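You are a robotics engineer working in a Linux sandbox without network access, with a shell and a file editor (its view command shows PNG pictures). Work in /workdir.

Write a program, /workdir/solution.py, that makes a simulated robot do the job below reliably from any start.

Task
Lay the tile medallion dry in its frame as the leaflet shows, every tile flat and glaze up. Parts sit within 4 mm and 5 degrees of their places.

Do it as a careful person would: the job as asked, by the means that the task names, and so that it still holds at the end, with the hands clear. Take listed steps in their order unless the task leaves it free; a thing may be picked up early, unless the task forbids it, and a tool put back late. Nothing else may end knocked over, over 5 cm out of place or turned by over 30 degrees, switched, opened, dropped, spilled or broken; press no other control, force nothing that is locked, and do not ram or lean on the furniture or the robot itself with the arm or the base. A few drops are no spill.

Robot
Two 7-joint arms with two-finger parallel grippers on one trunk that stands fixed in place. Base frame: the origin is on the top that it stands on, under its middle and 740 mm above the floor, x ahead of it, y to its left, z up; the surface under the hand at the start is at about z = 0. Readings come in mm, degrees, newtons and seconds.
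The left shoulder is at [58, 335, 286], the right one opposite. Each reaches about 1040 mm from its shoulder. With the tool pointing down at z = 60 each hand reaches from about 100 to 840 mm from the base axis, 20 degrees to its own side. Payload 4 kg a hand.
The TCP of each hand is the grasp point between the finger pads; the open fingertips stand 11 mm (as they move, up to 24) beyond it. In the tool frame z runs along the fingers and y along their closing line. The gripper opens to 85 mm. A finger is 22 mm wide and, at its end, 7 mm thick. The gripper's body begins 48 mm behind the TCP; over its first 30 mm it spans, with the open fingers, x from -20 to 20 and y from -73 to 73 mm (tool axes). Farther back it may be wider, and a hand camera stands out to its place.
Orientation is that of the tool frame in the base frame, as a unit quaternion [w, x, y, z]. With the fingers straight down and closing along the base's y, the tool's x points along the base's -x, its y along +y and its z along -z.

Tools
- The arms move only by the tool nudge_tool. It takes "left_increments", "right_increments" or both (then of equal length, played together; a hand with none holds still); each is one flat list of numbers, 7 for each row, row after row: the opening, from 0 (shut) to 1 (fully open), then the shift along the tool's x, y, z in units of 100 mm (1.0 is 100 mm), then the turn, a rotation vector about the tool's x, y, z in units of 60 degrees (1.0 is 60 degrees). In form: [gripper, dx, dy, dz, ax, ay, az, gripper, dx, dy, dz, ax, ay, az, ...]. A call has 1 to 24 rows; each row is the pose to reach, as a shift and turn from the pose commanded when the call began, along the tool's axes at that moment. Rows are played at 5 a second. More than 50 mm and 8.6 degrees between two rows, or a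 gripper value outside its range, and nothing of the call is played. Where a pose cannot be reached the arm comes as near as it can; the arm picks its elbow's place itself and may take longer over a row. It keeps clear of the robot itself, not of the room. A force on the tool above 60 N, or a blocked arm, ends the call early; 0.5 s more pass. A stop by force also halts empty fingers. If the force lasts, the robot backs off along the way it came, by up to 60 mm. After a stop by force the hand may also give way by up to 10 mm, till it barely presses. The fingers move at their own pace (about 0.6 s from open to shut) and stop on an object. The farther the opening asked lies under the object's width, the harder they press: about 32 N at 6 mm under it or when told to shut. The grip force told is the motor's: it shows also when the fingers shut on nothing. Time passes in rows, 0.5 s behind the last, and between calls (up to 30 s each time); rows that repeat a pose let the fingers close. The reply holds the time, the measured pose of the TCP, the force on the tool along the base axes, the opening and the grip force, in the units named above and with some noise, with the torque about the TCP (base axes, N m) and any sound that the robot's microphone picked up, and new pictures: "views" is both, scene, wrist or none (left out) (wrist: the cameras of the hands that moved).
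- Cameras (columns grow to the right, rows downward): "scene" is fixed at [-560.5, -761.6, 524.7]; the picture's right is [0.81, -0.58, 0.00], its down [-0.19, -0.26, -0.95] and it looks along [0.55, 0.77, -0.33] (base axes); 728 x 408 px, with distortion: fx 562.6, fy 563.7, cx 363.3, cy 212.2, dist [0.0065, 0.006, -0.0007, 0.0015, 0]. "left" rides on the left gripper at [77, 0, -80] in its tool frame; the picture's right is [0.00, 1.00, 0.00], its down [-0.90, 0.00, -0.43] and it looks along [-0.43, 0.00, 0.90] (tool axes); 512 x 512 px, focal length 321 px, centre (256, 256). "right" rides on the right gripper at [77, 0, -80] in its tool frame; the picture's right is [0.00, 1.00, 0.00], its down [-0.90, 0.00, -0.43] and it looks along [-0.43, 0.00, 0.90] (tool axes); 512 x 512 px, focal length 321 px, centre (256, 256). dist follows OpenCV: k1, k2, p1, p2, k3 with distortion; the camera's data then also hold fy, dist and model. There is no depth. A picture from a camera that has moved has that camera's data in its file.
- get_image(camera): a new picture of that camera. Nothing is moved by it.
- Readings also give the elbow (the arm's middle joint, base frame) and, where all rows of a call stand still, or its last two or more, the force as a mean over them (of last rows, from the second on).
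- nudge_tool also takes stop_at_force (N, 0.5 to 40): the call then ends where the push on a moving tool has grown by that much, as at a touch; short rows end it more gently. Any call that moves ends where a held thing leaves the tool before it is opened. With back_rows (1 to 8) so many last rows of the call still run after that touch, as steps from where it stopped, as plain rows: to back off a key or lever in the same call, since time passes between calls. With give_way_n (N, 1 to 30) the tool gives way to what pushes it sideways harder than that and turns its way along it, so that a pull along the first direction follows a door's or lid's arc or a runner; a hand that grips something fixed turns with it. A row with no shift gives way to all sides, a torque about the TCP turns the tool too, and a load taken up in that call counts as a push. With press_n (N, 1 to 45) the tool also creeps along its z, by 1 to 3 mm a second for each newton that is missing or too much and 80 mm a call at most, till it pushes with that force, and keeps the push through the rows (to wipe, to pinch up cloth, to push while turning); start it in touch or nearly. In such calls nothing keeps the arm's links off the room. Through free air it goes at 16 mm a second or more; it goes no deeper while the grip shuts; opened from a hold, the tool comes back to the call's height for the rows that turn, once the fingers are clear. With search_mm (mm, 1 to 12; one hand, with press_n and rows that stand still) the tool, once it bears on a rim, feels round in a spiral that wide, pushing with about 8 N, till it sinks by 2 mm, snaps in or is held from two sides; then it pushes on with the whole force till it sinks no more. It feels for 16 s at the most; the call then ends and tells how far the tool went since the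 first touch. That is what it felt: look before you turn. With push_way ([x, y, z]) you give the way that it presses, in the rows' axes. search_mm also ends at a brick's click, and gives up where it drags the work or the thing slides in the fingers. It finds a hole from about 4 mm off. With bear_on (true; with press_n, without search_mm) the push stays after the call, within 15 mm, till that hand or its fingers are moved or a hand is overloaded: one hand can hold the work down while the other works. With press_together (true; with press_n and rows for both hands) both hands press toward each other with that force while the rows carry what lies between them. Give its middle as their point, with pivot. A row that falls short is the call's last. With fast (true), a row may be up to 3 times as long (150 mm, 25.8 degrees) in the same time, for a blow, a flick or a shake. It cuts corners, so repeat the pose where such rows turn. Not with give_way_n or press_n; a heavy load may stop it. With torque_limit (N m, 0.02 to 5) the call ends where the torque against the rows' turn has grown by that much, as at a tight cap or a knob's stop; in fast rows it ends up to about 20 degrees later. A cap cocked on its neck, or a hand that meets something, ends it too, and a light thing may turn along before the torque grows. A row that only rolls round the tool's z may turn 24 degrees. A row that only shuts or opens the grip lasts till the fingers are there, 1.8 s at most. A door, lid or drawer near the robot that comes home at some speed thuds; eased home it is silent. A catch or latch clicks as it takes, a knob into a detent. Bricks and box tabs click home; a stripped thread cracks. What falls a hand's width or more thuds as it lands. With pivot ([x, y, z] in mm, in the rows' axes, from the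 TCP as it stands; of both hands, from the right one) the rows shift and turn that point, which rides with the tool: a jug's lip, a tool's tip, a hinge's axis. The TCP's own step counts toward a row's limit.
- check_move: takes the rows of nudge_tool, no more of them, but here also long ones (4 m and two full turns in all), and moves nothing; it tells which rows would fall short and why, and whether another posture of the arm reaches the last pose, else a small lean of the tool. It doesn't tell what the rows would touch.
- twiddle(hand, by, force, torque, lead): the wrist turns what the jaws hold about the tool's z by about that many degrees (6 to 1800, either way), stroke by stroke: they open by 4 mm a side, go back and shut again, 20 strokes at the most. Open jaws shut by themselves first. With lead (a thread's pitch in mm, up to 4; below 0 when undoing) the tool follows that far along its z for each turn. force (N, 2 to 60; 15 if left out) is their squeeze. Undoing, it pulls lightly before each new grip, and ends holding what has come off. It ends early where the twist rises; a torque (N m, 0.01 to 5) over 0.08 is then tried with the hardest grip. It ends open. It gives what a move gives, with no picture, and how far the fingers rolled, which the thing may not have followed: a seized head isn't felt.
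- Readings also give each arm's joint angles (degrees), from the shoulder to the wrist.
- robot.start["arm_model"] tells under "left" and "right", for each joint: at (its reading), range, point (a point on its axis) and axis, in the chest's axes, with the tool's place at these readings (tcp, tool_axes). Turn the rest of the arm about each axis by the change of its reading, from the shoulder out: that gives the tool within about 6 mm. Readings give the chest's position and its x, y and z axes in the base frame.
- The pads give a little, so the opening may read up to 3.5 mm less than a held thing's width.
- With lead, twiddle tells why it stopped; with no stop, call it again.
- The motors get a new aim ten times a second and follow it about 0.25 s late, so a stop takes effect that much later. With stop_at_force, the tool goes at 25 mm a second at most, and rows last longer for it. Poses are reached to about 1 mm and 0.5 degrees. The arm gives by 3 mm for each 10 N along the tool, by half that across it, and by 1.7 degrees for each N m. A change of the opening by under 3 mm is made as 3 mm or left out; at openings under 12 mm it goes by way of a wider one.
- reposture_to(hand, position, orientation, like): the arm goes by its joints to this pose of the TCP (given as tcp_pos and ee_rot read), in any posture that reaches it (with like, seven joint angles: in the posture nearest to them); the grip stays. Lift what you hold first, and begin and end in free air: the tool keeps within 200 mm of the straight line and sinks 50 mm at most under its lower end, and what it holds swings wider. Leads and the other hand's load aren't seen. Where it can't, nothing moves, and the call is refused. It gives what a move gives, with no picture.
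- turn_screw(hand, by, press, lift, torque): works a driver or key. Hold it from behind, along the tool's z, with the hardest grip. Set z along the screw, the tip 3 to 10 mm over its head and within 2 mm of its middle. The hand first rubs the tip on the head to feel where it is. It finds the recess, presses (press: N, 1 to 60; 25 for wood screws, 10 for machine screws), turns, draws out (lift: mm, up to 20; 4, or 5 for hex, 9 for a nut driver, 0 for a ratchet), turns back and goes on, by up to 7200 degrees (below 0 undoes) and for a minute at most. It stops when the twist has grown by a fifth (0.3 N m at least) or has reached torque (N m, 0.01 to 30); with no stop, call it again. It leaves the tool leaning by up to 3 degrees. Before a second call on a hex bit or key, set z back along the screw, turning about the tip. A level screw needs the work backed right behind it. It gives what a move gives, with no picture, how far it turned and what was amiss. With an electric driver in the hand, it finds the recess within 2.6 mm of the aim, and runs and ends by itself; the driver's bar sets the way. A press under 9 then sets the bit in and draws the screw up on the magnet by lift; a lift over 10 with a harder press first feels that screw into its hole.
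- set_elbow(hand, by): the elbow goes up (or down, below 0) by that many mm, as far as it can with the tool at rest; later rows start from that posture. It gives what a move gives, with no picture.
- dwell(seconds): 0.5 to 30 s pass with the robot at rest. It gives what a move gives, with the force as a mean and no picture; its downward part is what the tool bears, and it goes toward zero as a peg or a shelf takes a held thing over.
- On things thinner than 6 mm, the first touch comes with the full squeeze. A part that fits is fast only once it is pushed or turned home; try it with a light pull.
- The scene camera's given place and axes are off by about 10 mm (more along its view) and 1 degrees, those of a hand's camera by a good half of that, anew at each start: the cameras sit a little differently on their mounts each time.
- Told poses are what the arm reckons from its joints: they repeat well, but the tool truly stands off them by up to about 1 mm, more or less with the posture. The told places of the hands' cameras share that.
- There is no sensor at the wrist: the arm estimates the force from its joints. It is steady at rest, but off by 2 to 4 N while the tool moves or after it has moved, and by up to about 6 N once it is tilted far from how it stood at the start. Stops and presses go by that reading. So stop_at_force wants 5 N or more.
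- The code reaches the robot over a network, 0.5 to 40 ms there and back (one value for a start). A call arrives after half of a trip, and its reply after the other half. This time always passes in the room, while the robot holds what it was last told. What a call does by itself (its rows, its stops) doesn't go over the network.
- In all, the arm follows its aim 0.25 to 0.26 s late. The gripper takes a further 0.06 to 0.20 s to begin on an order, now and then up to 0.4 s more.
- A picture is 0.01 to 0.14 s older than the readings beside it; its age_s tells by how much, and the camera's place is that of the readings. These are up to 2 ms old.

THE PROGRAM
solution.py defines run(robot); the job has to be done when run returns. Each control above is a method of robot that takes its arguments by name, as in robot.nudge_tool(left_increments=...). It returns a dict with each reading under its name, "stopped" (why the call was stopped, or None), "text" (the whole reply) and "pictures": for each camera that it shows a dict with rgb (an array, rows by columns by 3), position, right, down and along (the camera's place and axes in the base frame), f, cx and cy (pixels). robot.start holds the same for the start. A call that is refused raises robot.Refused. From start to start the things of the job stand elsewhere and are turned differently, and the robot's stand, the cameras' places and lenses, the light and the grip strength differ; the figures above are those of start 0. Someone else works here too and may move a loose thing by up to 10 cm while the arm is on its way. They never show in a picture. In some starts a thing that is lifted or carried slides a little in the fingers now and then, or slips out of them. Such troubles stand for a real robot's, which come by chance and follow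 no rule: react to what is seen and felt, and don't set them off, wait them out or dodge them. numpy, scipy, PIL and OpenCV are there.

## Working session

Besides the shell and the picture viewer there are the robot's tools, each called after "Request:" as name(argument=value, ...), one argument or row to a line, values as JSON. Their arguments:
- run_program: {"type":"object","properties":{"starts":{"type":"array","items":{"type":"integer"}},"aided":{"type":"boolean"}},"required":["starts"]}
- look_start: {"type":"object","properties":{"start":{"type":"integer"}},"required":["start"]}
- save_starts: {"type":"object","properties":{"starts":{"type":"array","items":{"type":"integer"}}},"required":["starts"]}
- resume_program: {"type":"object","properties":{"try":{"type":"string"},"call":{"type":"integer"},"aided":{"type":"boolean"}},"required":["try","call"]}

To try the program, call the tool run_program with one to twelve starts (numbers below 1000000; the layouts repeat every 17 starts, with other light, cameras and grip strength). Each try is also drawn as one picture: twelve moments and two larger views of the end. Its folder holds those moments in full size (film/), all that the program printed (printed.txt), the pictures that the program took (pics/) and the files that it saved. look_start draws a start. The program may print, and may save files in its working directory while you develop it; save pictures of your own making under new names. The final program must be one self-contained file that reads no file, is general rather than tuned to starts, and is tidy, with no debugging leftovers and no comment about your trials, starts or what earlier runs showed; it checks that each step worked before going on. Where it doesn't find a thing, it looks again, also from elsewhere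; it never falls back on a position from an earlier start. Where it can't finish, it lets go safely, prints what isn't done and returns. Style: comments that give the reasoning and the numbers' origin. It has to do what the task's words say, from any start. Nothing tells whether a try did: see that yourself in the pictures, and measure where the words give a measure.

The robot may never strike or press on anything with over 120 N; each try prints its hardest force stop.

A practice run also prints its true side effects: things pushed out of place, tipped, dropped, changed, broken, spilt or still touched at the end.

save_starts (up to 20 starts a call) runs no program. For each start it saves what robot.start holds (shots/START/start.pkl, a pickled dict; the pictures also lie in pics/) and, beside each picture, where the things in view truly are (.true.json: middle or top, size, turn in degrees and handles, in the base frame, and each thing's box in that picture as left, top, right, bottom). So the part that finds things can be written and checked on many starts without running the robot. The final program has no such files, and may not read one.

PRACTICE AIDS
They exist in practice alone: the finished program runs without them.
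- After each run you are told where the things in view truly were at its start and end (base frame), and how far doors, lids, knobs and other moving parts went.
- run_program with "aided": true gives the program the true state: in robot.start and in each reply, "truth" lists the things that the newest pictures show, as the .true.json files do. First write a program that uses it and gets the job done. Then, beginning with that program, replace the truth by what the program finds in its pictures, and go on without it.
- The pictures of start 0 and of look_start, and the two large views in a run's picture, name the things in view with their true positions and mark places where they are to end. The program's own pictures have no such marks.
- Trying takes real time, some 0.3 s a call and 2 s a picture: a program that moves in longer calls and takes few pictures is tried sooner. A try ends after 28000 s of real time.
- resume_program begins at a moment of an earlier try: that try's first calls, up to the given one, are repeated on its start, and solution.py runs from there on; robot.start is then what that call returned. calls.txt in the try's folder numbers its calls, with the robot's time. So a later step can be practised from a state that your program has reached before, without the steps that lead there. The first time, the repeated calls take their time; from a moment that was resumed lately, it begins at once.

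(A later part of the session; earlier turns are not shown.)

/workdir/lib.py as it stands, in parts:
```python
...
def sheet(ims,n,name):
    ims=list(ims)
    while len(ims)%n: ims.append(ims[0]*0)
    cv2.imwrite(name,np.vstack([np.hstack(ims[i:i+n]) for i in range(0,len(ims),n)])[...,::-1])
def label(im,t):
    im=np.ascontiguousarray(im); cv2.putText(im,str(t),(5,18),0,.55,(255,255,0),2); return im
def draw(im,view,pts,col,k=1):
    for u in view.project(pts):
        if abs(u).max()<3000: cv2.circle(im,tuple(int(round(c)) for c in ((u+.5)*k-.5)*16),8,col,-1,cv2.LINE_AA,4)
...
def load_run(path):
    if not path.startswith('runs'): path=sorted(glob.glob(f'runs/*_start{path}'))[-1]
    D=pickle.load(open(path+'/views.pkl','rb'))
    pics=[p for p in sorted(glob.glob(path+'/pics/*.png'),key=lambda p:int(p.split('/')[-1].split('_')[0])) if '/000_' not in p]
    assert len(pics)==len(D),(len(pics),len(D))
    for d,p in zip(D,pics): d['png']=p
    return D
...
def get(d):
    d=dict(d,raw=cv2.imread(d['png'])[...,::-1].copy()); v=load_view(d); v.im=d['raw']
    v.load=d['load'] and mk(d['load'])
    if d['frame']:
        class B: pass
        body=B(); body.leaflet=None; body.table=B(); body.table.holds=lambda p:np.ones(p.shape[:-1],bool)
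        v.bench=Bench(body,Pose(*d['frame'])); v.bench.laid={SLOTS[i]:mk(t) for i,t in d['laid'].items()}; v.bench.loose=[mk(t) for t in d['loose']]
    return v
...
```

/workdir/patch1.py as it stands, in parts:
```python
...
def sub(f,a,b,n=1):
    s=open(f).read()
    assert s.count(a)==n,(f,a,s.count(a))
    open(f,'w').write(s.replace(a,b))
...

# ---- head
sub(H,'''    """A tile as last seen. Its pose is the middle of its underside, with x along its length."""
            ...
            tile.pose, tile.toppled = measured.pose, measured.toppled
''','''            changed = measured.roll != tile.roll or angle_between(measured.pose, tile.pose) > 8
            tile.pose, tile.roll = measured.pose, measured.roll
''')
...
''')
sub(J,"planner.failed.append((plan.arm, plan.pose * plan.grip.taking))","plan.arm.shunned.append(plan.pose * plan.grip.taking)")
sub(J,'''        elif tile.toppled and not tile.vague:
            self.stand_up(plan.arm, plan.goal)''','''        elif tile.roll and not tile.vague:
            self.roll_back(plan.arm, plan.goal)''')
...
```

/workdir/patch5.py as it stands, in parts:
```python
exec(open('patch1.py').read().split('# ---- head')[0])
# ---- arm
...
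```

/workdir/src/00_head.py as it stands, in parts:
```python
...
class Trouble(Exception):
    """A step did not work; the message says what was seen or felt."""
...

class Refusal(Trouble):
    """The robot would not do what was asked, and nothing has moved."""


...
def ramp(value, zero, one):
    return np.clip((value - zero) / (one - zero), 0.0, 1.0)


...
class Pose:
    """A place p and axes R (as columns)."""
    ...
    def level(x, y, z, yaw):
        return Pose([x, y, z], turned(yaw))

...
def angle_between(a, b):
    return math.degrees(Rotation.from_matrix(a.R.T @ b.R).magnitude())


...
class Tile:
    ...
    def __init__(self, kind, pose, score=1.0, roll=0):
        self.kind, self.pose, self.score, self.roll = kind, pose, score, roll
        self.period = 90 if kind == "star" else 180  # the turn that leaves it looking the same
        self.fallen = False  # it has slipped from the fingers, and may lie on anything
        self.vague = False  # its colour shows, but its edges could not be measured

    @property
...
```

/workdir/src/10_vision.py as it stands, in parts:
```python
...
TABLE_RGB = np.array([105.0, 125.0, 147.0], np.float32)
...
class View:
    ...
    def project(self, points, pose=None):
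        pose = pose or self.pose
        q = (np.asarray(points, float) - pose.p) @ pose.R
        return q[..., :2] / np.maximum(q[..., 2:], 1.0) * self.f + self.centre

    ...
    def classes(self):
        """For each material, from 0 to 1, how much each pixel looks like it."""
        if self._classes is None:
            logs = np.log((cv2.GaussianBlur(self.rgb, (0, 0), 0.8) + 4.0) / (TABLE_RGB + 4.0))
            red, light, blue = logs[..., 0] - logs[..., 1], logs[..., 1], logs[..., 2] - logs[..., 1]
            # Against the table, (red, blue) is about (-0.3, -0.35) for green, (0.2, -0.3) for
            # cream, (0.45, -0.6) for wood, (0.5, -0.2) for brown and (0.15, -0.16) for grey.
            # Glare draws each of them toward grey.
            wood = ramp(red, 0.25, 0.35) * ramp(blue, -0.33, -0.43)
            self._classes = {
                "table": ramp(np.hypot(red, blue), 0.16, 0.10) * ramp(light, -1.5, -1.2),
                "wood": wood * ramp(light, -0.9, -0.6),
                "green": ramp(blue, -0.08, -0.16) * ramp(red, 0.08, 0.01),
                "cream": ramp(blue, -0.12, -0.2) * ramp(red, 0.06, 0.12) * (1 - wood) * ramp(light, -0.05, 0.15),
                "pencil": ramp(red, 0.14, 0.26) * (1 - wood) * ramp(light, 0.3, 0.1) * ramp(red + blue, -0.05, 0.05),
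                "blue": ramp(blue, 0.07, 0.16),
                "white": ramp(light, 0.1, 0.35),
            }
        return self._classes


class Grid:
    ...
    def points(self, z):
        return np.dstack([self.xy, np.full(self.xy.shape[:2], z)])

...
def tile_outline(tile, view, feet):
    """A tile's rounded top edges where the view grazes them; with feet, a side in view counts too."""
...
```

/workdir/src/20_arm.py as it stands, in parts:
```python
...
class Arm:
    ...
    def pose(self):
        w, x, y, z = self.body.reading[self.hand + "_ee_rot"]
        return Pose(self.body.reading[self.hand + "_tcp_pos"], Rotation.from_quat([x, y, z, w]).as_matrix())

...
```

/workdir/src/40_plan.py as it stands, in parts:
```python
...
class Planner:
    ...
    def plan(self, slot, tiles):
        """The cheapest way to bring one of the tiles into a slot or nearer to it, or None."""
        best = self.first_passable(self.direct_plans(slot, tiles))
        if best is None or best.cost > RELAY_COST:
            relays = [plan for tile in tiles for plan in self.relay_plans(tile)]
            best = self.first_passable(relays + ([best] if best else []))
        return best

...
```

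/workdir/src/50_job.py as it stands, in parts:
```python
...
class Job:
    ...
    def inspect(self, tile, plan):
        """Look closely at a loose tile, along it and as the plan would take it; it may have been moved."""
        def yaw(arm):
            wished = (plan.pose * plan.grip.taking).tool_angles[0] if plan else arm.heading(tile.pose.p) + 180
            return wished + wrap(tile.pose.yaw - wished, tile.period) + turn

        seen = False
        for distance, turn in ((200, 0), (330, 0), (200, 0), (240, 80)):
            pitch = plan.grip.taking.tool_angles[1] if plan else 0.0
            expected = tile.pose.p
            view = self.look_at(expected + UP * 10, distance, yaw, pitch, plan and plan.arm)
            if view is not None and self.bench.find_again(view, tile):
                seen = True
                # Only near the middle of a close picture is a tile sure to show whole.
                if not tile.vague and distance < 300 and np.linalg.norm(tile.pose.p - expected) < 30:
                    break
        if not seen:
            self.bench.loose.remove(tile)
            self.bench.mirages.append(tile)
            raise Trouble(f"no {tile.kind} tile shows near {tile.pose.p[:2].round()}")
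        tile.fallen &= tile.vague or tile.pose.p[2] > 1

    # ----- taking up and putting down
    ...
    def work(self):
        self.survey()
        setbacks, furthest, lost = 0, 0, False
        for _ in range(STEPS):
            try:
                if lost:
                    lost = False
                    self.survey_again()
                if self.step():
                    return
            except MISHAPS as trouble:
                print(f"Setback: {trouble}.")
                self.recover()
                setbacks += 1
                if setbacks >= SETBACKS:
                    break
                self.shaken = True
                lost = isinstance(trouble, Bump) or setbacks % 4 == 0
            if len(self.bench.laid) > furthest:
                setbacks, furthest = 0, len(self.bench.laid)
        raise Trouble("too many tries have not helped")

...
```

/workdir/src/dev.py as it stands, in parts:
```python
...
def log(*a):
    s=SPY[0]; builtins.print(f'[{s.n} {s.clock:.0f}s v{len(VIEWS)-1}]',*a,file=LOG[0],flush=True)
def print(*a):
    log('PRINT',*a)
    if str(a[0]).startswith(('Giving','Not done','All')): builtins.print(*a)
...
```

View /workdir/v/a.png

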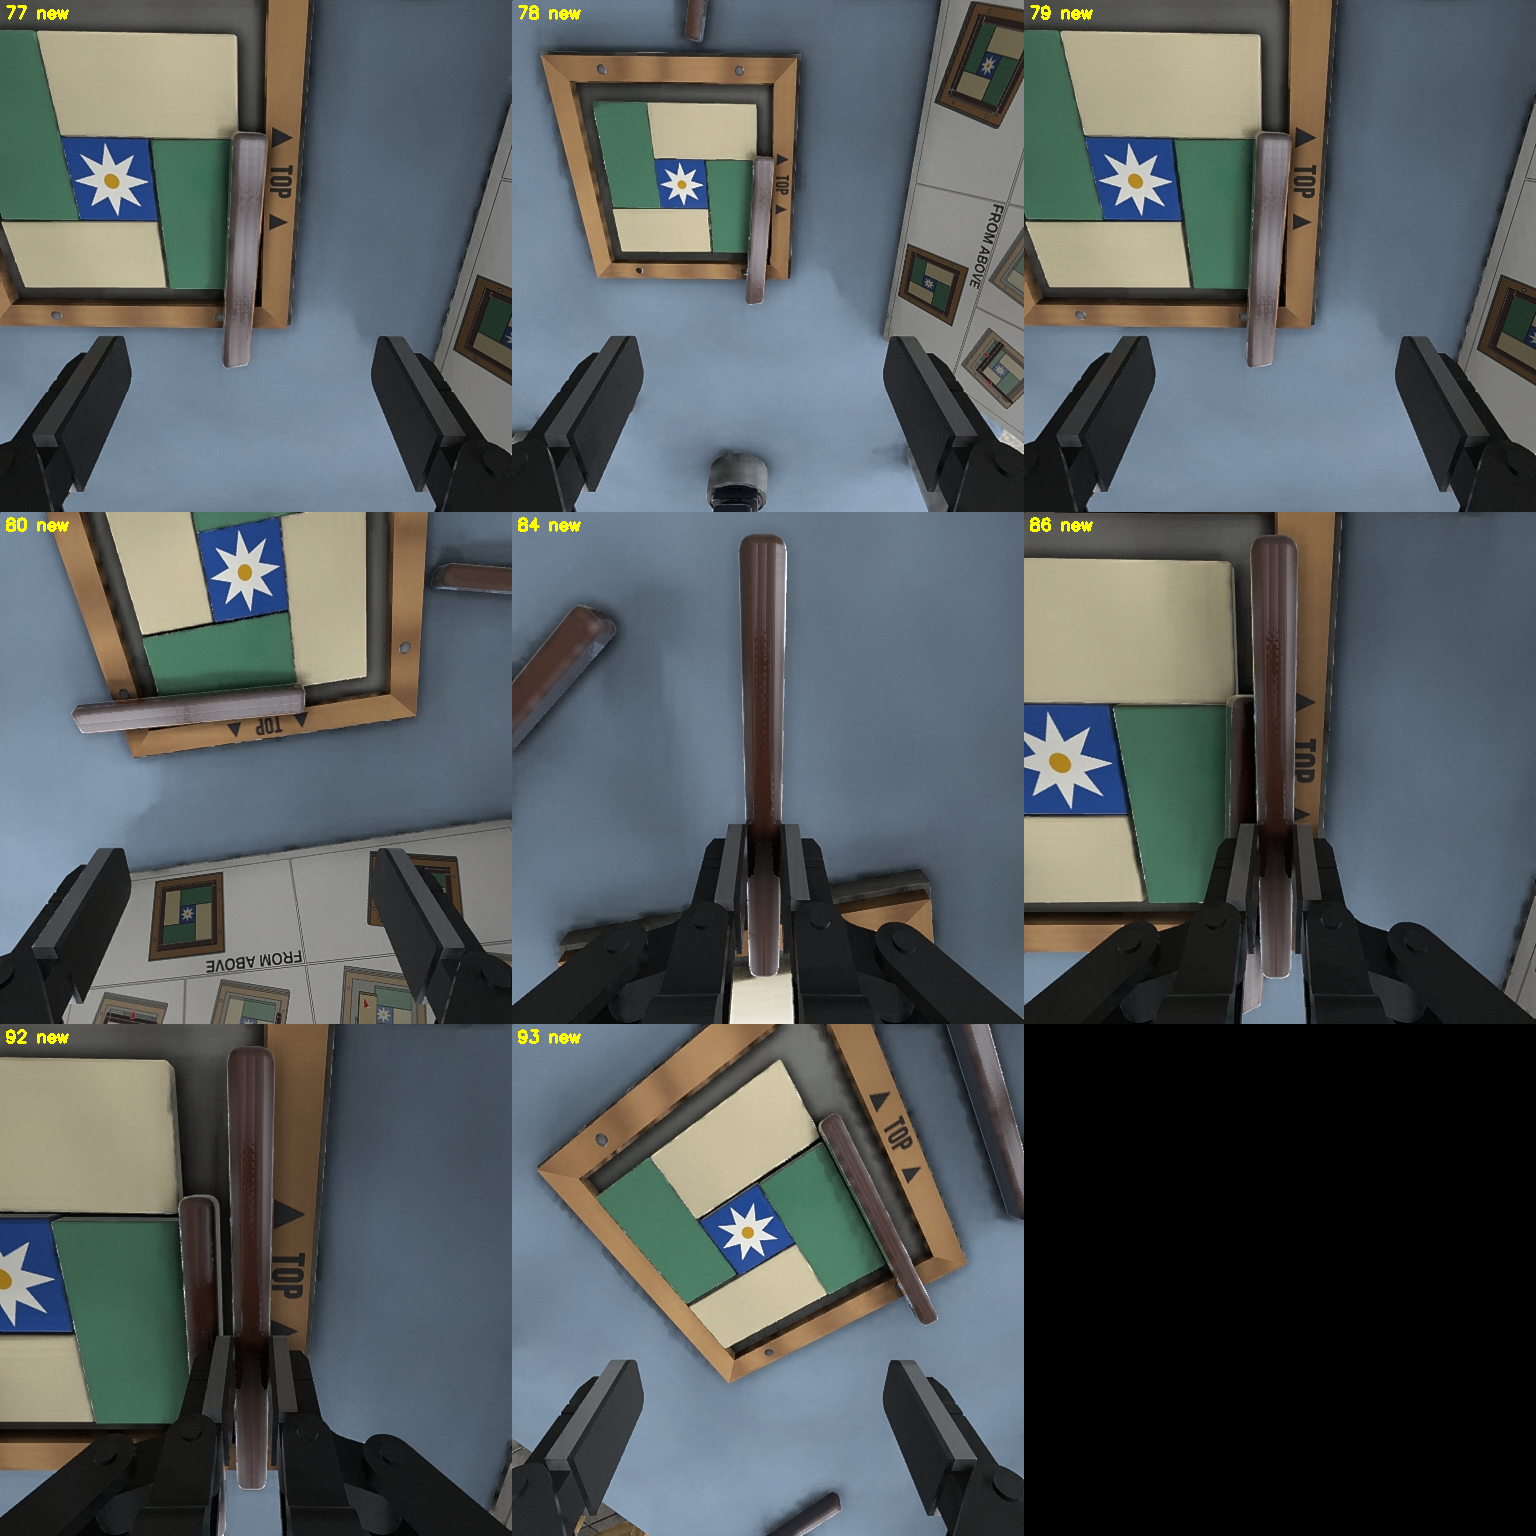

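```bash
cd /workdir && cat lib.py | head -60; cat t_find.py
```

```text
import pickle,glob,json,time,sys
exec(open('/workdir/src/00_head.py').read()+open('/workdir/src/10_vision.py').read())
np.set_printoptions(suppress=True,precision=2,linewidth=170)
def load_view(d,error=None):
    cam=Camera.__new__(Camera); cam.mount=Pose(*d['mount']); cam.error=d['error'].copy() if error is None else error; cam.calibrated=d['cal']; cam.table_rgb=d['table']
    told=Pose(*d['told'])
    pic=dict(rgb=d['raw'],position=told.p,right=told.R[:,0],down=told.R[:,1],along=told.R[:,2],f=d.get('f',321.0),cx=256,cy=256)
    return View(cam,pic,d['opening'])
def sheet(ims,n,name):
    ims=list(ims)
    while len(ims)%n: ims.append(ims[0]*0)
    cv2.imwrite(name,np.vstack([np.hstack(ims[i:i+n]) for i in range(0,len(ims),n)])[...,::-1])
def label(im,t):
    im=np.ascontiguousarray(im); cv2.putText(im,str(t),(5,18),0,.55,(255,255,0),2); return im
def draw(im,view,pts,col,k=1):
    for u in view.project(pts):
        if abs(u).max()<3000: cv2.circle(im,tuple(int(round(c)) for c in ((u+.5)*k-.5)*16),8,col,-1,cv2.LINE_AA,4)
def pe(p):
    return np.r_[p.p,Rotation.from_matrix(p.R).as_euler('ZYX',degrees=True)]
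def load_run(path):
    if not path.startswith('runs'): path=sorted(glob.glob(f'runs/*_start{path}'))[-1]
    D=pickle.load(open(path+'/views.pkl','rb'))
    pics=[p for p in sorted(glob.glob(path+'/pics/*.png'),key=lambda p:int(p.split('/')[-1].split('_')[0])) if '/000_' not in p]
    assert len(pics)==len(D),(len(pics),len(D))
    for d,p in zip(D,pics): d['png']=p
    return D
def mk(t): return Tile(t[0],Pose(*t[1:3]),roll=0 if len(t)<4 else 90 if t[3] is True or t[3] is np.True_ else int(t[3]))
def get(d):
    d=dict(d,raw=cv2.imread(d['png'])[...,::-1].copy()); v=load_view(d); v.im=d['raw']
    v.load=d['load'] and mk(d['load'])
    if d['frame']:
        class B: pass
        body=B(); body.leaflet=None; body.table=B(); body.table.holds=lambda p:np.ones(p.shape[:-1],bool)
        v.bench=Bench(body,Pose(*d['frame'])); v.bench.laid={SLOTS[i]:mk(t) for i,t in d['laid'].items()}; v.bench.loose=[mk(t) for t in d['loose']]
    return v
exec(open('/workdir/src/30_bench.py').read())
exec(open('/workdir/lib.py').read())
import collections
# re-run find_again on the inspect views: nearest loose tile to the picture's aim
C=collections.Counter()
for path in sorted(glob.glob('runs/012_start*')):
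    D=load_run(path)
    for i,d in enumerate(D):
        if not d['frame'] or d['load'] or d['opening']<80 or not d['loose']: continue
        v=get(d); b=v.bench
        ray=v.pose.R@[0,-0.2,1]; aim=v.pose.p+ray*(10-v.pose.p[2])/ray[2]
        t=min(b.loose,key=lambda t:np.linalg.norm((t.pose.p-aim)[:2]))
        if np.linalg.norm((t.pose.p-aim)[:2])>25 or t.kind!='pencil': continue
        ok=b.find_again(v,t)
        T=[x for x in d['truth'] if t.kind in x['name'] and not any(np.linalg.norm(l.pose.p+UP*10-x['centre'])<5 for l in b.laid.values())]
        if not T: continue
        x=min(T,key=lambda x:np.linalg.norm(np.array(x['centre'])-t.pose.p))
        e=np.linalg.norm((t.pose(UP*t.size.height/2)-x['centre'])[:2]); roll=round(x['tilt']/90)*90
        good=ok and not t.vague and e<4 and roll==t.roll
        C[(good,bool(ok),bool(t.vague))]+=1
        if not good: print(path[-7:],i,ok,'vague'*int(t.vague),t.roll,x['tilt'],f'err {e:.0f}',x['foot_top_z'],round(v.pose.p[2]))
print(C)
```

```bash
cd /workdir && awk '/^\[53[0-9] /{f=1} f' runs/016_start36/out.txt | grep -v "  shift \[\|reply: every\|  laid\|  load" | head -90 | sed 's/  */ /g' | cut -c1-190
```

```text
[530 641s v101] ===== bottom pencil tile
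[536 654s v102] find True ROLL90 [354.1 1.4 -0. 29.4 -0. 0. ] TRUE [349.0, -2.0, 12.0] y-151.0 t44 z[0.0, 23.0]
[539 656s v103] find True ROLL90 [352.4 1.3 0. 29.4 -0. 0. ] TRUE [349.0, -2.0, 12.0] y-151.0 t44 z[0.0, 23.0]
[542 658s v104] find True ROLL90 [349. -1.1 0. 29.2 -0. -0. ] TRUE [349.0, -2.0, 12.0] y-151.0 t44 z[0.0, 23.0]
[543 658s v104] pick left cost 3.6 [349. -1.1 0. 29.2 -0. -0. ] grip -32.0 [0. 0.] relay [ 490. -120. 30.] TRUE [349.0, -2.0, 12.0] y-151.0 t44 z[0.0, 23.0]
[551 668s v105] feel True left [ 0.6 -0.6 3.2] tip 0.2 load None
[553 670s v105] PRINT Setback: the fingers shut to 23 mm on the pencil tile.
[562 687s v106] ===== bottom pencil tile
[568 698s v106] reply: left hand out of reach, approached as far as the arm can row 1
[568 698s v106] set_elbow [-23.8, 25.8, 52.8, 123.0, -24.2, 53.9, 21.3] [-39.9, 20.9, 30.0, 122.5, -13.6, 50.1, 8.2]
[570 698s v107] pick left cost 2.7 [ 197.7 588. 0. -108.7 -0. 0. ] grip -15.0 [ 0. -10.] final TRUE [197.0, 587.0, 10.0] y-109.0 t0 z[0.0, 20.0]
[578 706s v108] feel True left [-0.6 -0.2 3.2] tip 0.1 load None
[595 727s v111] feel True left [ 0.3 -0.4 4.8] tip 30.9 load 19.7
[597 730s v111] feel True left [-0.3 -0. 4.3] tip 23.0 load 11.7
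[598 730s v111] feel False left [ 0.2 -0.4 -0.1] tip 23.1 load 11.9
[603 738s v111] feel True left [-0.1 0.3 3.3] tip 31.8 load None
[605 742s v111] level TRUE [228.0, 167.0, 22.0] y90.0 t0 z[12.0, 32.0]
[606 742s v112] ===== right pencil tile
[609 747s v113] find True ROLL90 [348.8 -0.2 0. 29.2 -0. -0. ] TRUE [349.0, -2.0, 12.0] y-151.0 t44 z[0.0, 23.0]
[610 747s v113] pick left cost 3.6 [348.8 -0.2 0. 29.2 -0. -0. ] grip -36.0 [ 0. -12.] relay [ 490. -120. 30.] TRUE [349.0, -2.0, 12.0] y-151.0 t44 z[0.0, 23.0]
[613 752s v114] PRINT Setback: from close by, the pencil tile lies otherwise than it seemed to.
[622 768s v115] DRAG (np.float64(2.6226663454218713), 0.3085119176293034)
[625 775s v115] feel True left [0.4 0.5 5.3] tip 22.3 load None
[633 783s v117] ===== right pencil tile
[637 785s v118] pick right cost 0.3 [ 347.6 1.7 0.1 -150.7 -0. 0. ] grip -2.0 [0. 0.] final TRUE [349.0, -2.0, 12.0] y-151.0 t44 z[0.0, 23.0]
[640 788s v119] PRINT Setback: from close by, the pencil tile lies otherwise than it seemed to.
[644 792s v120] ===== right pencil tile
[652 809s v121] find True VAGUE ROLL90 [348.4 -1.5 0. 29. 0. 0. ] TRUE [349.0, -2.0, 12.0] y-151.0 t44 z[0.0, 23.0]
[655 811s v122] find True ROLL90 [349.2 -0.9 0.1 29.2 -0. 0. ] TRUE [349.0, -2.0, 12.0] y-151.0 t44 z[0.0, 23.0]
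[658 813s v123] find True VAGUE ROLL90 [349.5 -1. 0. 29. 0. 0. ] TRUE [349.0, -2.0, 12.0] y-151.0 t44 z[0.0, 23.0]
[661 816s v124] find True ROLL90 [349.8 -0.6 0.1 29.2 -0. -0. ] TRUE [349.0, -2.0, 12.0] y-151.0 t44 z[0.0, 23.0]
[662 816s v124] pick left cost 3.7 [349.8 -0.6 0.1 29.2 -0. -0. ] grip -28.0 [ 0. 12.] relay [460. -60. 90.] TRUE [349.0, -2.0, 12.0] y-151.0 t44 z[0.0, 23.0]
[664 824s v124] reply: left hand out of reach, approached as far as the arm can row 1
[664 824s v124] set_elbow [25.2, 43.7, -28.4, 104.7, 11.9, 38.9, 94.4] [39.3, 40.0, -6.7, 105.3, -11.8, 38.8, 115.8]
[671 830s v125] feel True left [-0.1 0.4 3.1] tip 0.2 load None
[673 833s v125] PRINT Setback: the fingers shut to 23 mm on the pencil tile.
[683 853s v126] ===== right pencil tile
[690 869s v127] find True ROLL90 [352.6 1.9 0. 28.9 -0. 0. ] TRUE [349.0, -1.0, 12.0] y-151.0 t44 z[0.0, 23.0]
[691 869s v127] pick left cost 4.1 [ 352.6 1.9 0. -151.1 0. -0. ] grip -4.0 [ 0. -12.] relay [460. -90. 180.] TRUE [349.0, -1.0, 12.0] y-151.0 t44 z[0.0, 23.0]
[695 879s v128] PRINT Setback: from close by, the pencil tile lies otherwise than it seemed to.
[696 881s v128] SURVEY AGAIN
[739 959s v146] reply: right hand out of reach, approached as far as the arm can row 1
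[739 959s v146] set_elbow [44.4, 41.2, -33.1, 80.1, 23.3, 65.5, -17.9] [54.9, 37.7, -13.4, 80.6, 9.2, 62.7, -7.1]
[740 959s v147] stock [('p', array([347., 0.]), 0.94)]
[743 978s v148] ===== right pencil tile
[746 980s v149] find True VAGUE [348.9 -0.8 0. 29. 0. 0. ] TRUE [349.0, -1.0, 12.0] y-151.0 t44 z[0.0, 23.0]
[753 983s v151] pick right cost 0.6 [ 347.4 2. 0.1 -151. -0. 0. ] grip 27.0 [0. 0.] final TRUE [349.0, -1.0, 12.0] y-151.0 t44 z[0.0, 23.0]
[756 986s v152] PRINT Setback: from close by, the pencil tile lies otherwise than it seemed to.
[760 990s v153] ===== right pencil tile
[765 1001s v154] find True ROLL90 [350.2 -0.1 0. 28.9 0. 0. ] TRUE [349.0, -1.0, 12.0] y-151.0 t44 z[0.0, 23.0]
[766 1001s v154] pick left cost 3.9 [350.2 -0.1 0. 28.9 0. 0. ] grip -36.0 [ 0. -24.] relay [ 490. -120. 30.] TRUE [349.0, -1.0, 12.0] y-151.0 t44 z[0.0, 23.0]
[769 1012s v154] reply: left hand out of reach, approached as far as the arm can row 1
[769 1012s v154] set_elbow [39.2, 52.9, -48.7, 107.2, 68.5, 68.1, 25.9] [59.0, 42.4, -15.9, 107.9, 49.1, 47.8, 40.5]
[771 1014s v155] PRINT Setback: from close by, the pencil tile lies otherwise than it seemed to.
[778 1028s v156] ===== right pencil tile
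[784 1038s v157] pick left cost 0.8 [ 347.9 2.3 0.1 -151. -0. 0. ] grip 6.0 [ 0. -5.] final TRUE [349.0, -1.0, 12.0] y-151.0 t44 z[0.0, 23.0]
[787 1042s v158] PRINT Setback: from close by, the pencil tile lies otherwise than it seemed to.
[793 1054s v159] ===== right pencil tile
[796 1059s v160] find True ROLL90 [348.4 -0.9 0. 28.9 0. -0. ] TRUE [349.0, -1.0, 12.0] y-151.0 t44 z[0.0, 23.0]
[797 1059s v160] pick right cost 4.1 [ 348.4 -0.9 0. -151.1 -0. 0. ] grip -4.0 [ 0. -12.] relay [460. -90. 180.] TRUE [349.0, -1.0, 12.0] y-151.0 t44 z[0.0, 23.0]
[805 1069s v161] feel True left [0.4 0. 3. ] tip 0.1 load None
[807 1072s v161] PRINT Setback: the fingers shut to 23 mm on the pencil tile.
[809 1075s v161] SURVEY AGAIN
[852 1151s v180] stock [('p', array([348., 2.]), 0.96)]
[855 1168s v181] ===== right pencil tile
[861 1183s v181] reply: left hand out of reach, approached as far as the arm can row 1
[861 1183s v181] set_elbow [20.6, 36.0, -37.4, 101.2, 26.8, 52.0, 81.5] [32.4, 31.9, -18.7, 101.8, 13.0, 48.5, 93.9]
[862 1183s v182] find True ROLL90 [347.8 -0.8 0. 28.9 -0. 0. ] TRUE [349.0, -1.0, 12.0] y-151.0 t42 z[0.0, 24.0]
[863 1183s v182] pick left cost 4.3 [ 347.8 -0.8 0. -151.1 0. -0. ] grip 4.0 [ 0. 12.] relay [460. -90. 180.] TRUE [349.0, -1.0, 12.0] y-151.0 t42 z[0.0, 24.0]
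[866 1194s v182] reply: left hand out of reach, approached as far as the arm can row 1
[866 1194s v182] set_elbow [85.8, 44.0, 42.3, 110.5, -28.4, 35.5, -58.4] [72.3, 39.0, 21.1, 109.9, -2.3, 31.7, -82.5]
[871 1198s v183] feel True left [-0.2 0.3 3. ] tip 0.0 load None
[875 1203s v183] PRINT Setback: the fingers shut to 23 mm on the pencil tile.
[882 1216s v184] ===== right pencil tile
[888 1231s v185] find True VAGUE ROLL90 [348.6 0.5 0. 29. 0. 0. ] TRUE [348.0, 0.0, 12.0] y-151.0 t40 z[0.0, 24.0]
[891 1233s v186] find True ROLL90 [348. 0.4 0. 28.6 -0. 0. ] TRUE [348.0, 0.0, 12.0] y-151.0 t40 z[0.0, 24.0]
[894 1235s v187] find True VAGUE ROLL90 [348.7 0.5 0. 29. 0. 0. ] TRUE [348.0, 0.0, 12.0] y-151.0 t40 z[0.0, 24.0]
[897 1238s v188] find True VAGUE ROLL90 [348.4 0.3 0. 29. 0. 0. ] TRUE [348.0, 0.0, 12.0] y-151.0 t40 z[0.0, 24.0]
[898 1238s v188] pick left cost 6.2 [ 348.4 0.3 0. -151. 0. 0. ] grip 64.0 [0. 0.] relay [460. -90. 180.] TRUE [348.0, 0.0, 12.0] y-151.0 t40 z[0.0, 24.0]
[900 1246s v188] reply: left hand out of reach, approached as far as the arm can row 1
[900 1246s v188] set_elbow [87.3, 45.0, 46.4, 110.1, -45.7, 45.7, -44.0] [67.2, 38.1, 15.0, 109.4, -16.3, 34.8, -70.7]
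[905 1251s v189] feel True left [ 0.3 -0.3 3.5] tip 0.4 load None
[913 1263s v189] feel True left [ 0.1 -1.2 4.4] tip -0.1 load -1.6
[915 1267s v189] put down [460.1 -91.5 179.9]
[915 1267s v189] ===== right pencil tile
[922 1278s v190] pick right cost 0.2 [466.4 -91.5 0.1 179.7 -0. 0. ] grip 8.0 [0. 0.] final TRUE [466.0, -92.0, 10.0] y180.0 t0 z[0.0, 20.0]
[930 1289s v191] feel True left [ 0.1 -0.6 3.2] tip 0.1 load None
[938 1298s v192] DROPPED at 162
[938 1298s v192] PRINT Setback: dropped for practice.
[940 1301s v192] ===== right pencil tile
```

```bash
cd /workdir && cat > t5.py <<'EOF'
exec(open('/workdir/lib.py').read())
D=load_run('39'); ims=[]
for i in (77,78,80,81):
    v=get(D[i]); b=v.bench
    c=v.classes()['pencil']
    ims+= [label(v.im.copy(),i), np.dstack([c*255]*3).astype(np.uint8)]
    x=np.linspace(-70,70,6); P=Pose.level(457,-36,33,176)(np.c_[x,0*x,0*x]); uv=v.project(P).round().astype(int)
    rgb=v.rgb[uv[:,1].clip(0,511),uv[:,0].clip(0,511)]; L=np.log((rgb+4)/(TABLE_RGB+4)); print(i,np.c_[L[:,0]-L[:,1],L[:,1],L[:,2]-L[:,1]].round(2).tolist())
D=load_run('36')
for i in (102,105,122,124): ims.append(label(get(D[i]).im.copy(),i))
sheet([cv2.resize(x,(384,384)) for x in ims],4,'v/a.png')
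EOF
python3 t5.py
```

```text
77 [[0.18000000715255737, 0.05000000074505806, -0.10000000149011612], [0.23000000417232513, -0.2800000011920929, -0.09000000357627869], [0.1599999964237213, 0.10999999940395355, -0.09000000357627869], [0.20999999344348907, -0.11999999731779099, -0.07999999821186066], [0.23000000417232513, -0.20000000298023224, -0.10999999940395355], [0.20000000298023224, 0.0, -0.10000000149011612]]
78 [[0.20999999344348907, -0.10000000149011612, -0.10999999940395355], [0.25, -0.33000001311302185, -0.10000000149011612], [0.1899999976158142, 0.009999999776482582, -0.09000000357627869], [0.1899999976158142, 0.10000000149011612, -0.10000000149011612], [0.23000000417232513, -0.07999999821186066, -0.10000000149011612], [0.3400000035762787, -0.47999998927116394, -0.14000000059604645]]
80 [[0.1899999976158142, -0.03999999910593033, -0.09000000357627869], [0.20000000298023224, 0.019999999552965164, -0.07999999821186066], [0.20000000298023224, -0.05000000074505806, -0.09000000357627869], [0.20999999344348907, -0.029999999329447746, -0.09000000357627869], [0.18000000715255737, 0.14000000059604645, -0.07999999821186066], [0.1899999976158142, 0.1599999964237213, -0.09000000357627869]]
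81 [[0.1899999976158142, -0.09000000357627869, -0.09000000357627869], [0.20000000298023224, -0.20000000298023224, -0.10999999940395355], [0.1899999976158142, -0.07000000029802322, -0.10000000149011612], [0.18000000715255737, 0.029999999329447746, -0.09000000357627869], [0.18000000715255737, -0.019999999552965164, -0.09000000357627869], [0.3499999940395355, -0.6200000047683716, -0.14000000059604645]]
```

View /workdir/v/a.png

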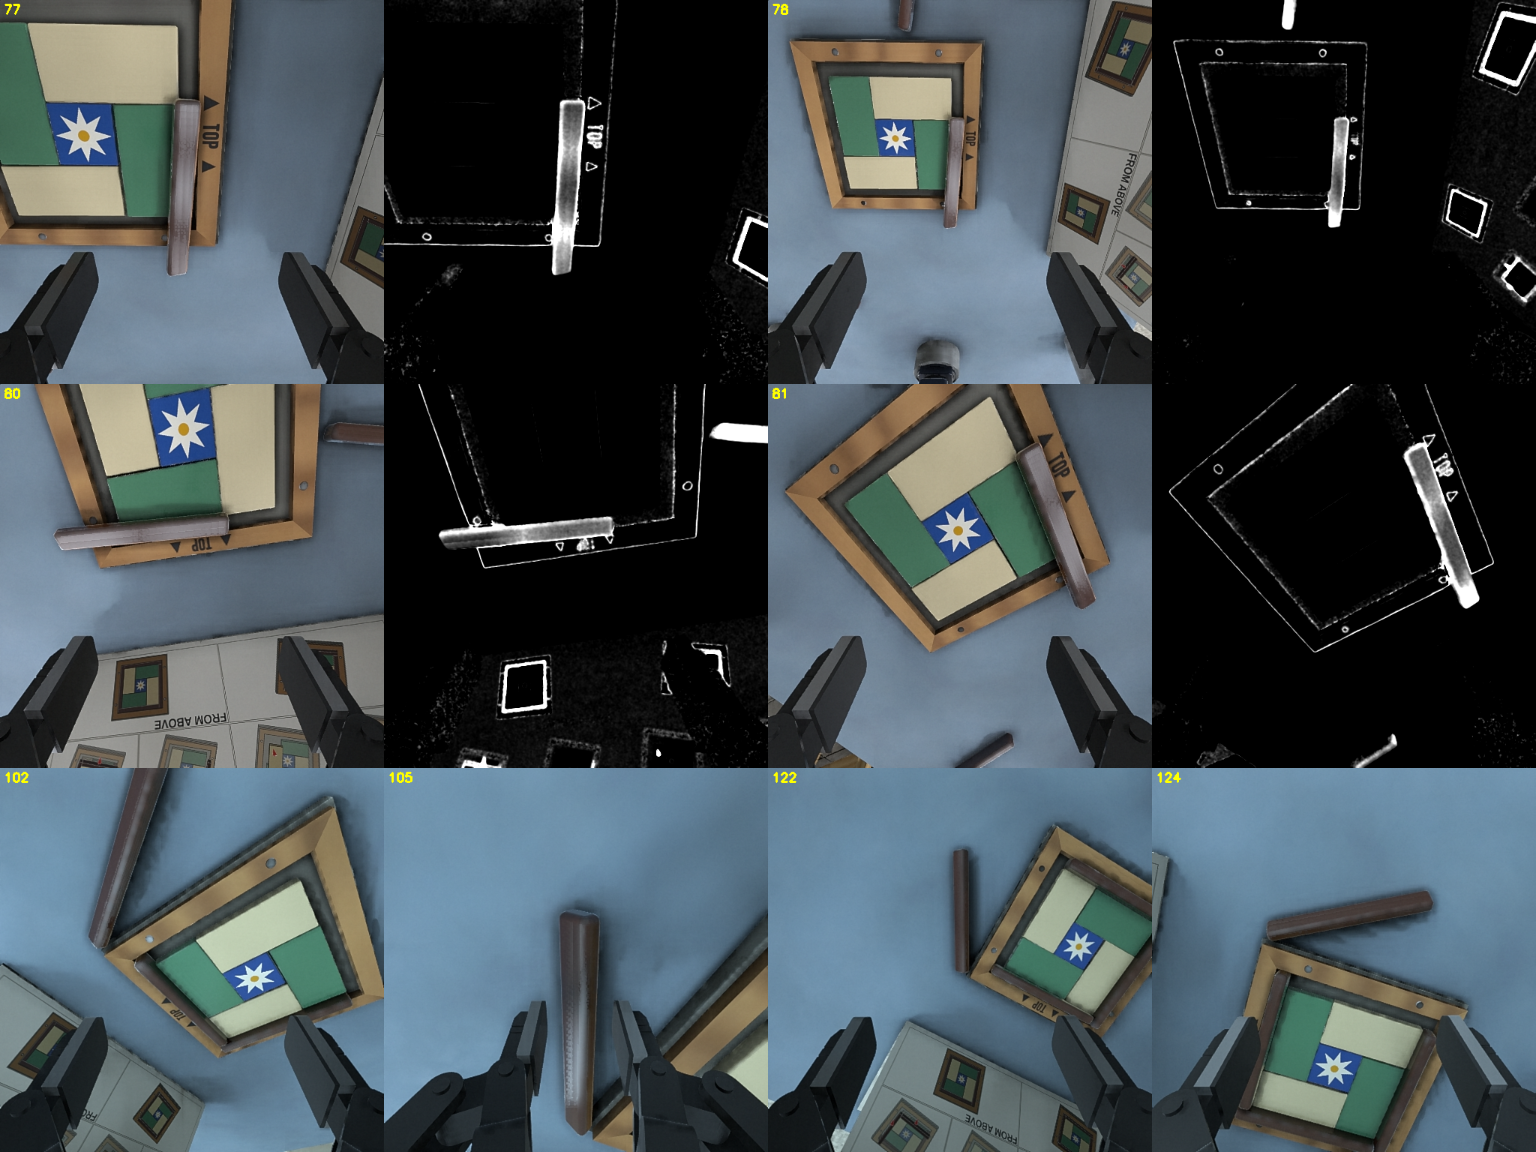

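```bash
cd /workdir && cat > patch6.py <<'EOF'
exec(open('patch1.py').read().split('# ---- head')[0])
sub(V,'''            # Glare draws each of them toward grey.
            wood = ramp(red, 0.25, 0.35) * ramp(blue, -0.33, -0.43)
''','''            # Glare draws each of them toward grey, and brown by way of mauve, at (0.2, -0.1).
            wood = ramp(red, 0.25, 0.35) * ramp(blue, -0.33, -0.43)
            brown = np.maximum(ramp(red, 0.14, 0.26) * ramp(red + blue, -0.05, 0.05),
                               ramp(red, 0.12, 0.18) * ramp(red + blue, 0.04, 0.10))
''')
sub(V,'''"pencil": ramp(red, 0.14, 0.26) * (1 - wood) * ramp(light, 0.3, 0.1) * ramp(red + blue, -0.05, 0.05),''',
'''"pencil": brown * (1 - wood) * ramp(light, 0.3, 0.1),''')
sub(H,'''        self.vague = False  # its colour shows, but its edges could not be measured
''','''        self.vague = False  # its colour shows, but how it lies could not be measured
        self.misses = 0  # how often it could not be taken
''')
sub(H,'''class Refusal(Trouble):''','''class Missing(Trouble):
    """A tile is not to be seen near where it should be."""


class Refusal(Trouble):''')
sub(J,'''raise Trouble(f"no {tile.kind} tile shows near''','''raise Missing(f"no {tile.kind} tile shows near''')
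sub(J,'''isinstance(trouble, Bump)''','''isinstance(trouble, (Bump, Missing))''')
sub(J,'''        tile.fallen &= tile.vague or tile.pose.p[2] > 1
''','''        tile.vague |= tile.misses >= 2  # it may lean on something
        tile.fallen &= tile.vague or tile.pose.p[2] > 1
''')
sub(J,'''            changed = measured.roll != tile.roll or angle_between(measured.pose, tile.pose) > 8
''','''            changed = (measured.roll != tile.roll and not tile.vague) or angle_between(measured.pose, tile.pose) > 8
''')
sub(J,'''            plan.arm.shunned.append(plan.pose * plan.grip.taking)
''','''            plan.arm.shunned.append(plan.pose * plan.grip.taking)
            tile.misses += 1
''')
EOF
cp src/10_vision.py /tmp/v_old.py; python3 patch6.py; cat t_survey.py; sed -i 's/runs\/012_start\*/runs\/01[246]_start*/' t_find.py; time python3 t_find.py | tail -30
```

```text
import pickle,glob,json,time,sys
exec(open('src/00_head.py').read()+open('src/10_vision.py').read())
np.set_printoptions(suppress=True,precision=1,linewidth=150)
def qR(q): return Rotation.from_quat([q[1],q[2],q[3],q[0]]).as_matrix()
maps=[]
for f in sorted(glob.glob('runs/00[67]_*/log.pkl')):
    st=int(f.split('start')[1].split('/')[0]); t0=time.time()
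    T=json.load(open(f'shots/{st%17}/pics/000_scene.true.json'))['things']
    cams={};V={'left':[],'right':[]}
    for tag,h,last,r in pickle.load(open(f,'rb')):
        p=r['pictures'][h]
        if h not in cams: cams[h]=Camera(p,Pose(last[h+'_tcp_pos'],qR(last[h+'_ee_rot'])))
        V[h].append(View(cams[h],p,85))
    for h in V: cams[h].balance(V[h])
    A=V['left']+V['right']
    for v in A: v.refresh()
    fr=find_frame(A)
    Lf=[t for t in T if t['name']=='leaflet'][0]
    for k in range(4):
        if abs(wrap(fr.yaw+90*k-Lf['yaw']))<45: fr=fr.varied([0,0,0,0,0,90*k]); break
    g,tb=map_table(A); lf=find_leaflet(g,tb,fr)
    tl=Pose.level(*Lf['centre'][:2],0,Lf['yaw']-90).varied([96.5,0,0,0,0,0])
    e=tl.inverse()*lf if lf else None
    G=work_area(2.)
    top=cv2.morphologyEx((tb>.5).astype(np.uint8),cv2.MORPH_CLOSE,cv2.getStructuringElement(cv2.MORPH_ELLIPSE,(21,21)))
    allowed=cv2.resize(top,G.xy.shape[1::-1])*(plan_distance(G.points(0),fr,220,220)>2)
    D=[t for v in A for t in find_tiles(v,G,allowed)]
    s=''
    for t in T:
        if t['name']=='leaflet': continue
        k=[k for k in SIZES if k in t['name']][0]
        m=[d for d in D if d.kind==k and np.linalg.norm(d.pose.p[:2]-t['centre'][:2])<30]; D=[d for d in D if d not in m]
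        if m: b=max(m,key=lambda d:d.score); s+=f" {k[0]}{len(m)}:{b.score:.2f}/{np.linalg.norm(b.pose.p[:2]-t['centre'][:2]):.0f}/{wrap(b.pose.yaw-t['yaw'],90 if k=='star' else 180):.0f}"
        else: s+=f' MISSING {k} {t["centre"]}'
    print(st,fr.p[:2],round(fr.yaw),'leaf',e and (e.p[:2],round(e.yaw)),s,[(d.kind,d.pose.p[:2],round(d.score,2)) for d in D],round(time.time()-t0,1))
    maps.append(cv2.resize((tb*200+top*50).astype(np.uint8),None,fx=.8,fy=.8))
while len(maps)%7: maps.append(maps[0]*0)
cv2.imwrite('v/a.png',np.vstack([np.hstack(maps[i:i+7]) for i in range(0,len(maps),7)]))
start40 153 True  0 5 err 22 [22.0, 55.0] 228
start40 154 True vague 0 5 err 18 [22.0, 55.0] 369
start40 155 True vague 0 5 err 19 [22.0, 55.0] 241
start40 156 True vague 0 5 err 19 [22.0, 55.0] 281
start40 168 False  0 13 err 108 [0.0, 53.0] 235
start40 184 True  0 90 err 3 [0.0, 13.0] 212
start41 116 True  0 13 err 10 [0.0, 42.0] 223
start41 132 True vague 0 5 err 22 [22.0, 55.0] 229
start41 133 True vague 0 5 err 21 [22.0, 55.0] 356
start41 134 True vague 0 5 err 57 [22.0, 55.0] 233
start41 135 False  0 5 err 58 [22.0, 55.0] 272
start41 137 True vague 0 5 err 21 [22.0, 55.0] 234
start41 138 True  0 5 err 17 [22.0, 55.0] 374
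start41 139 True vague 0 5 err 21 [22.0, 55.0] 234
start41 140 False  0 5 err 57 [22.0, 55.0] 274
start41 142 True vague 0 5 err 21 [22.0, 55.0] 230
start41 143 True vague 0 5 err 22 [22.0, 55.0] 359
start41 144 True  0 5 err 21 [22.0, 55.0] 226
start42 78 False  0 0 err 85 [0.0, 20.0] 224
start42 79 True vague 0 0 err 7 [0.0, 20.0] 353
start42 90 True vague 0 5 err 9 [22.0, 57.0] 229
start42 91 True  0 5 err 36 [22.0, 57.0] 367
start42 92 True vague 0 5 err 35 [22.0, 57.0] 237
start42 93 True vague 0 5 err 33 [22.0, 57.0] 277
start42 96 True vague 0 0 err 22 [0.0, 20.0] 211
start42 109 True vague 0 0 err 16 [22.0, 42.0] 232
start42 124 True vague 0 47 err 21 [20.0, 43.0] 221
start42 125 True vague 0 47 err 3 [20.0, 43.0] 330
start42 126 True  0 47 err 2 [20.0, 43.0] 210
Counter({(True, True, False): 192, (False, True, True): 46, (np.False_, True, False): 24, (False, False, False): 5})
real	1m13.812s
user	1m12.864s
sys	0m1.513s
```

```bash
cd /workdir && awk '/^\[77[0-9] /{f=1} f' runs/016_start41/out.txt | grep -v "  shift \[\|reply: every\|  laid\|  load\|set_elbow\|as far as" | head -32 | sed 's/  */ /g' | cut -c1-190; cat > t6.py <<'EOF'
exec(open('/workdir/lib.py').read())
ims=[]
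for st,idx in (('41',(132,133,134,135,136,141,144,145)),('40',(153,154,156,157))):
  D=load_run(st)
  for i in idx:
    v=get(D[i]); b=v.bench; im=v.im.copy()
    nxt=get(D[i+1]).bench
    for t in nxt.loose:
        if t.kind=='pencil': draw(im,v,t.pose(np.vstack([tile_outline(t,v,False).points[::2]])),(255,255,0))
    ims.append(label(im,f'{st} {i}'))
sheet([cv2.resize(x,(400,400)) for x in ims],4,'v/a.png')
EOF
python3 t6.py
```

```text
[772 1017s v131] DROPPED at 91
[772 1017s v131] PRINT Setback: dropped for practice.
[774 1020s v131] ===== right pencil tile
[782 1035s v132] find True VAGUE [546.7 51.1 27.5 87. -4. 0. ] TRUE [542.0, 71.0, 38.0] y-91.0 t5 z[22.0, 55.0]
[785 1037s v133] find True VAGUE [516.5 123.4 32. 1. 0. 0. ] TRUE [517.0, 122.0, 22.0] y180.0 t0 z[12.0, 32.0]
[788 1041s v134] find True VAGUE [516.5 123.4 32. 0. 0. 0. ] TRUE [517.0, 122.0, 22.0] y180.0 t0 z[12.0, 32.0]
[791 1045s v135] find False VAGUE [516.5 123.4 32. 0. 0. 0. ] TRUE [517.0, 122.0, 22.0] y180.0 t0 z[12.0, 32.0]
[795 1054s v135] pick left cost 4.2 [516.5 123.4 32. 180. 0. 0. ] grip 0.0 [0. 0.] relay [520. 210. 180.] TRUE [517.0, 122.0, 22.0] y180.0 t0 z[12.0, 32.0]
[803 1066s v136] feel False left [-0.3 0.4 -0.3] tip 28.5 load None
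[805 1068s v136] PRINT Setback: the fingers shut to 0 mm on the pencil tile.
[807 1072s v136] ===== right pencil tile
[814 1086s v137] find True VAGUE [516.6 122.9 32. 0. 0. 0. ] TRUE [517.0, 122.0, 22.0] y180.0 t0 z[12.0, 32.0]
[817 1088s v138] find True VAGUE [515.8 122.9 32. 0. 0. 0. ] TRUE [517.0, 122.0, 22.0] y180.0 t0 z[12.0, 32.0]
[820 1090s v139] find True VAGUE [517.5 122.6 32. -1. 0. 0. ] TRUE [517.0, 122.0, 22.0] y180.0 t0 z[12.0, 32.0]
[823 1094s v140] find False VAGUE [517.5 122.6 32. -1. 0. 0. ] TRUE [517.0, 122.0, 22.0] y180.0 t0 z[12.0, 32.0]
[824 1094s v140] pick right cost 4.3 [517.5 122.6 32. 179. 0. 0. ] grip 0.0 [0. 0.] relay [460. 210. 180.] TRUE [517.0, 122.0, 22.0] y180.0 t0 z[12.0, 32.0]
[833 1107s v141] feel False left [ 0.3 -0.7 -0.1] tip 28.8 load None
[837 1112s v141] PRINT Setback: the fingers shut to 0 mm on the pencil tile.
[839 1115s v141] ===== right pencil tile
[846 1128s v142] find True VAGUE [517. 123.1 32. 0. 0. 0. ] TRUE [517.0, 122.0, 22.0] y180.0 t0 z[12.0, 32.0]
[849 1130s v143] find True VAGUE [539.1 50.3 27.4 91. -3.9 0. ] TRUE [542.0, 71.0, 38.0] y-91.0 t5 z[22.0, 55.0]
[852 1134s v144] find True [540.5 51.2 27.5 88.7 -4. 0. ] TRUE [542.0, 71.0, 38.0] y-91.0 t5 z[22.0, 55.0]
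[853 1134s v144] pick left cost 3.2 [540.5 51.2 27.5 88.7 -4. 0. ] grip 0.0 [0. 0.] relay [670. 60. 90.] TRUE [542.0, 71.0, 38.0] y-91.0 t5 z[22.0, 55.0]
[859 1144s v145] feel False left [ 0. 0.5 -0.2] tip 28.9 load None
[867 1156s v145] feel True left [1. 0.4 6.8] tip 2.6 load 0.8
[869 1159s v145] put down [671. 59.9 90.2]
[872 1162s v146] ===== right pencil tile
[877 1166s v147] pick left cost 0.2 [670.8 84.7 -0.1 89.9 0. -0. ] grip 8.0 [0. 0.] final TRUE [671.0, 85.0, 10.0] y-90.0 t0 z[0.0, 20.0]
[884 1173s v148] feel False left [ 0.4 -0.4 2.3] tip -0.7 load None
[897 1189s v151] feel True left [0.1 1.4 9.7] tip 36.2 load 24.8
[901 1194s v151] feel True left [ 0.4 -0.2 9.1] tip 28.1 load 16.7
[902 1195s v151] feel False left [-0. 0.5 -0.2] tip 28.2 load 16.8
```

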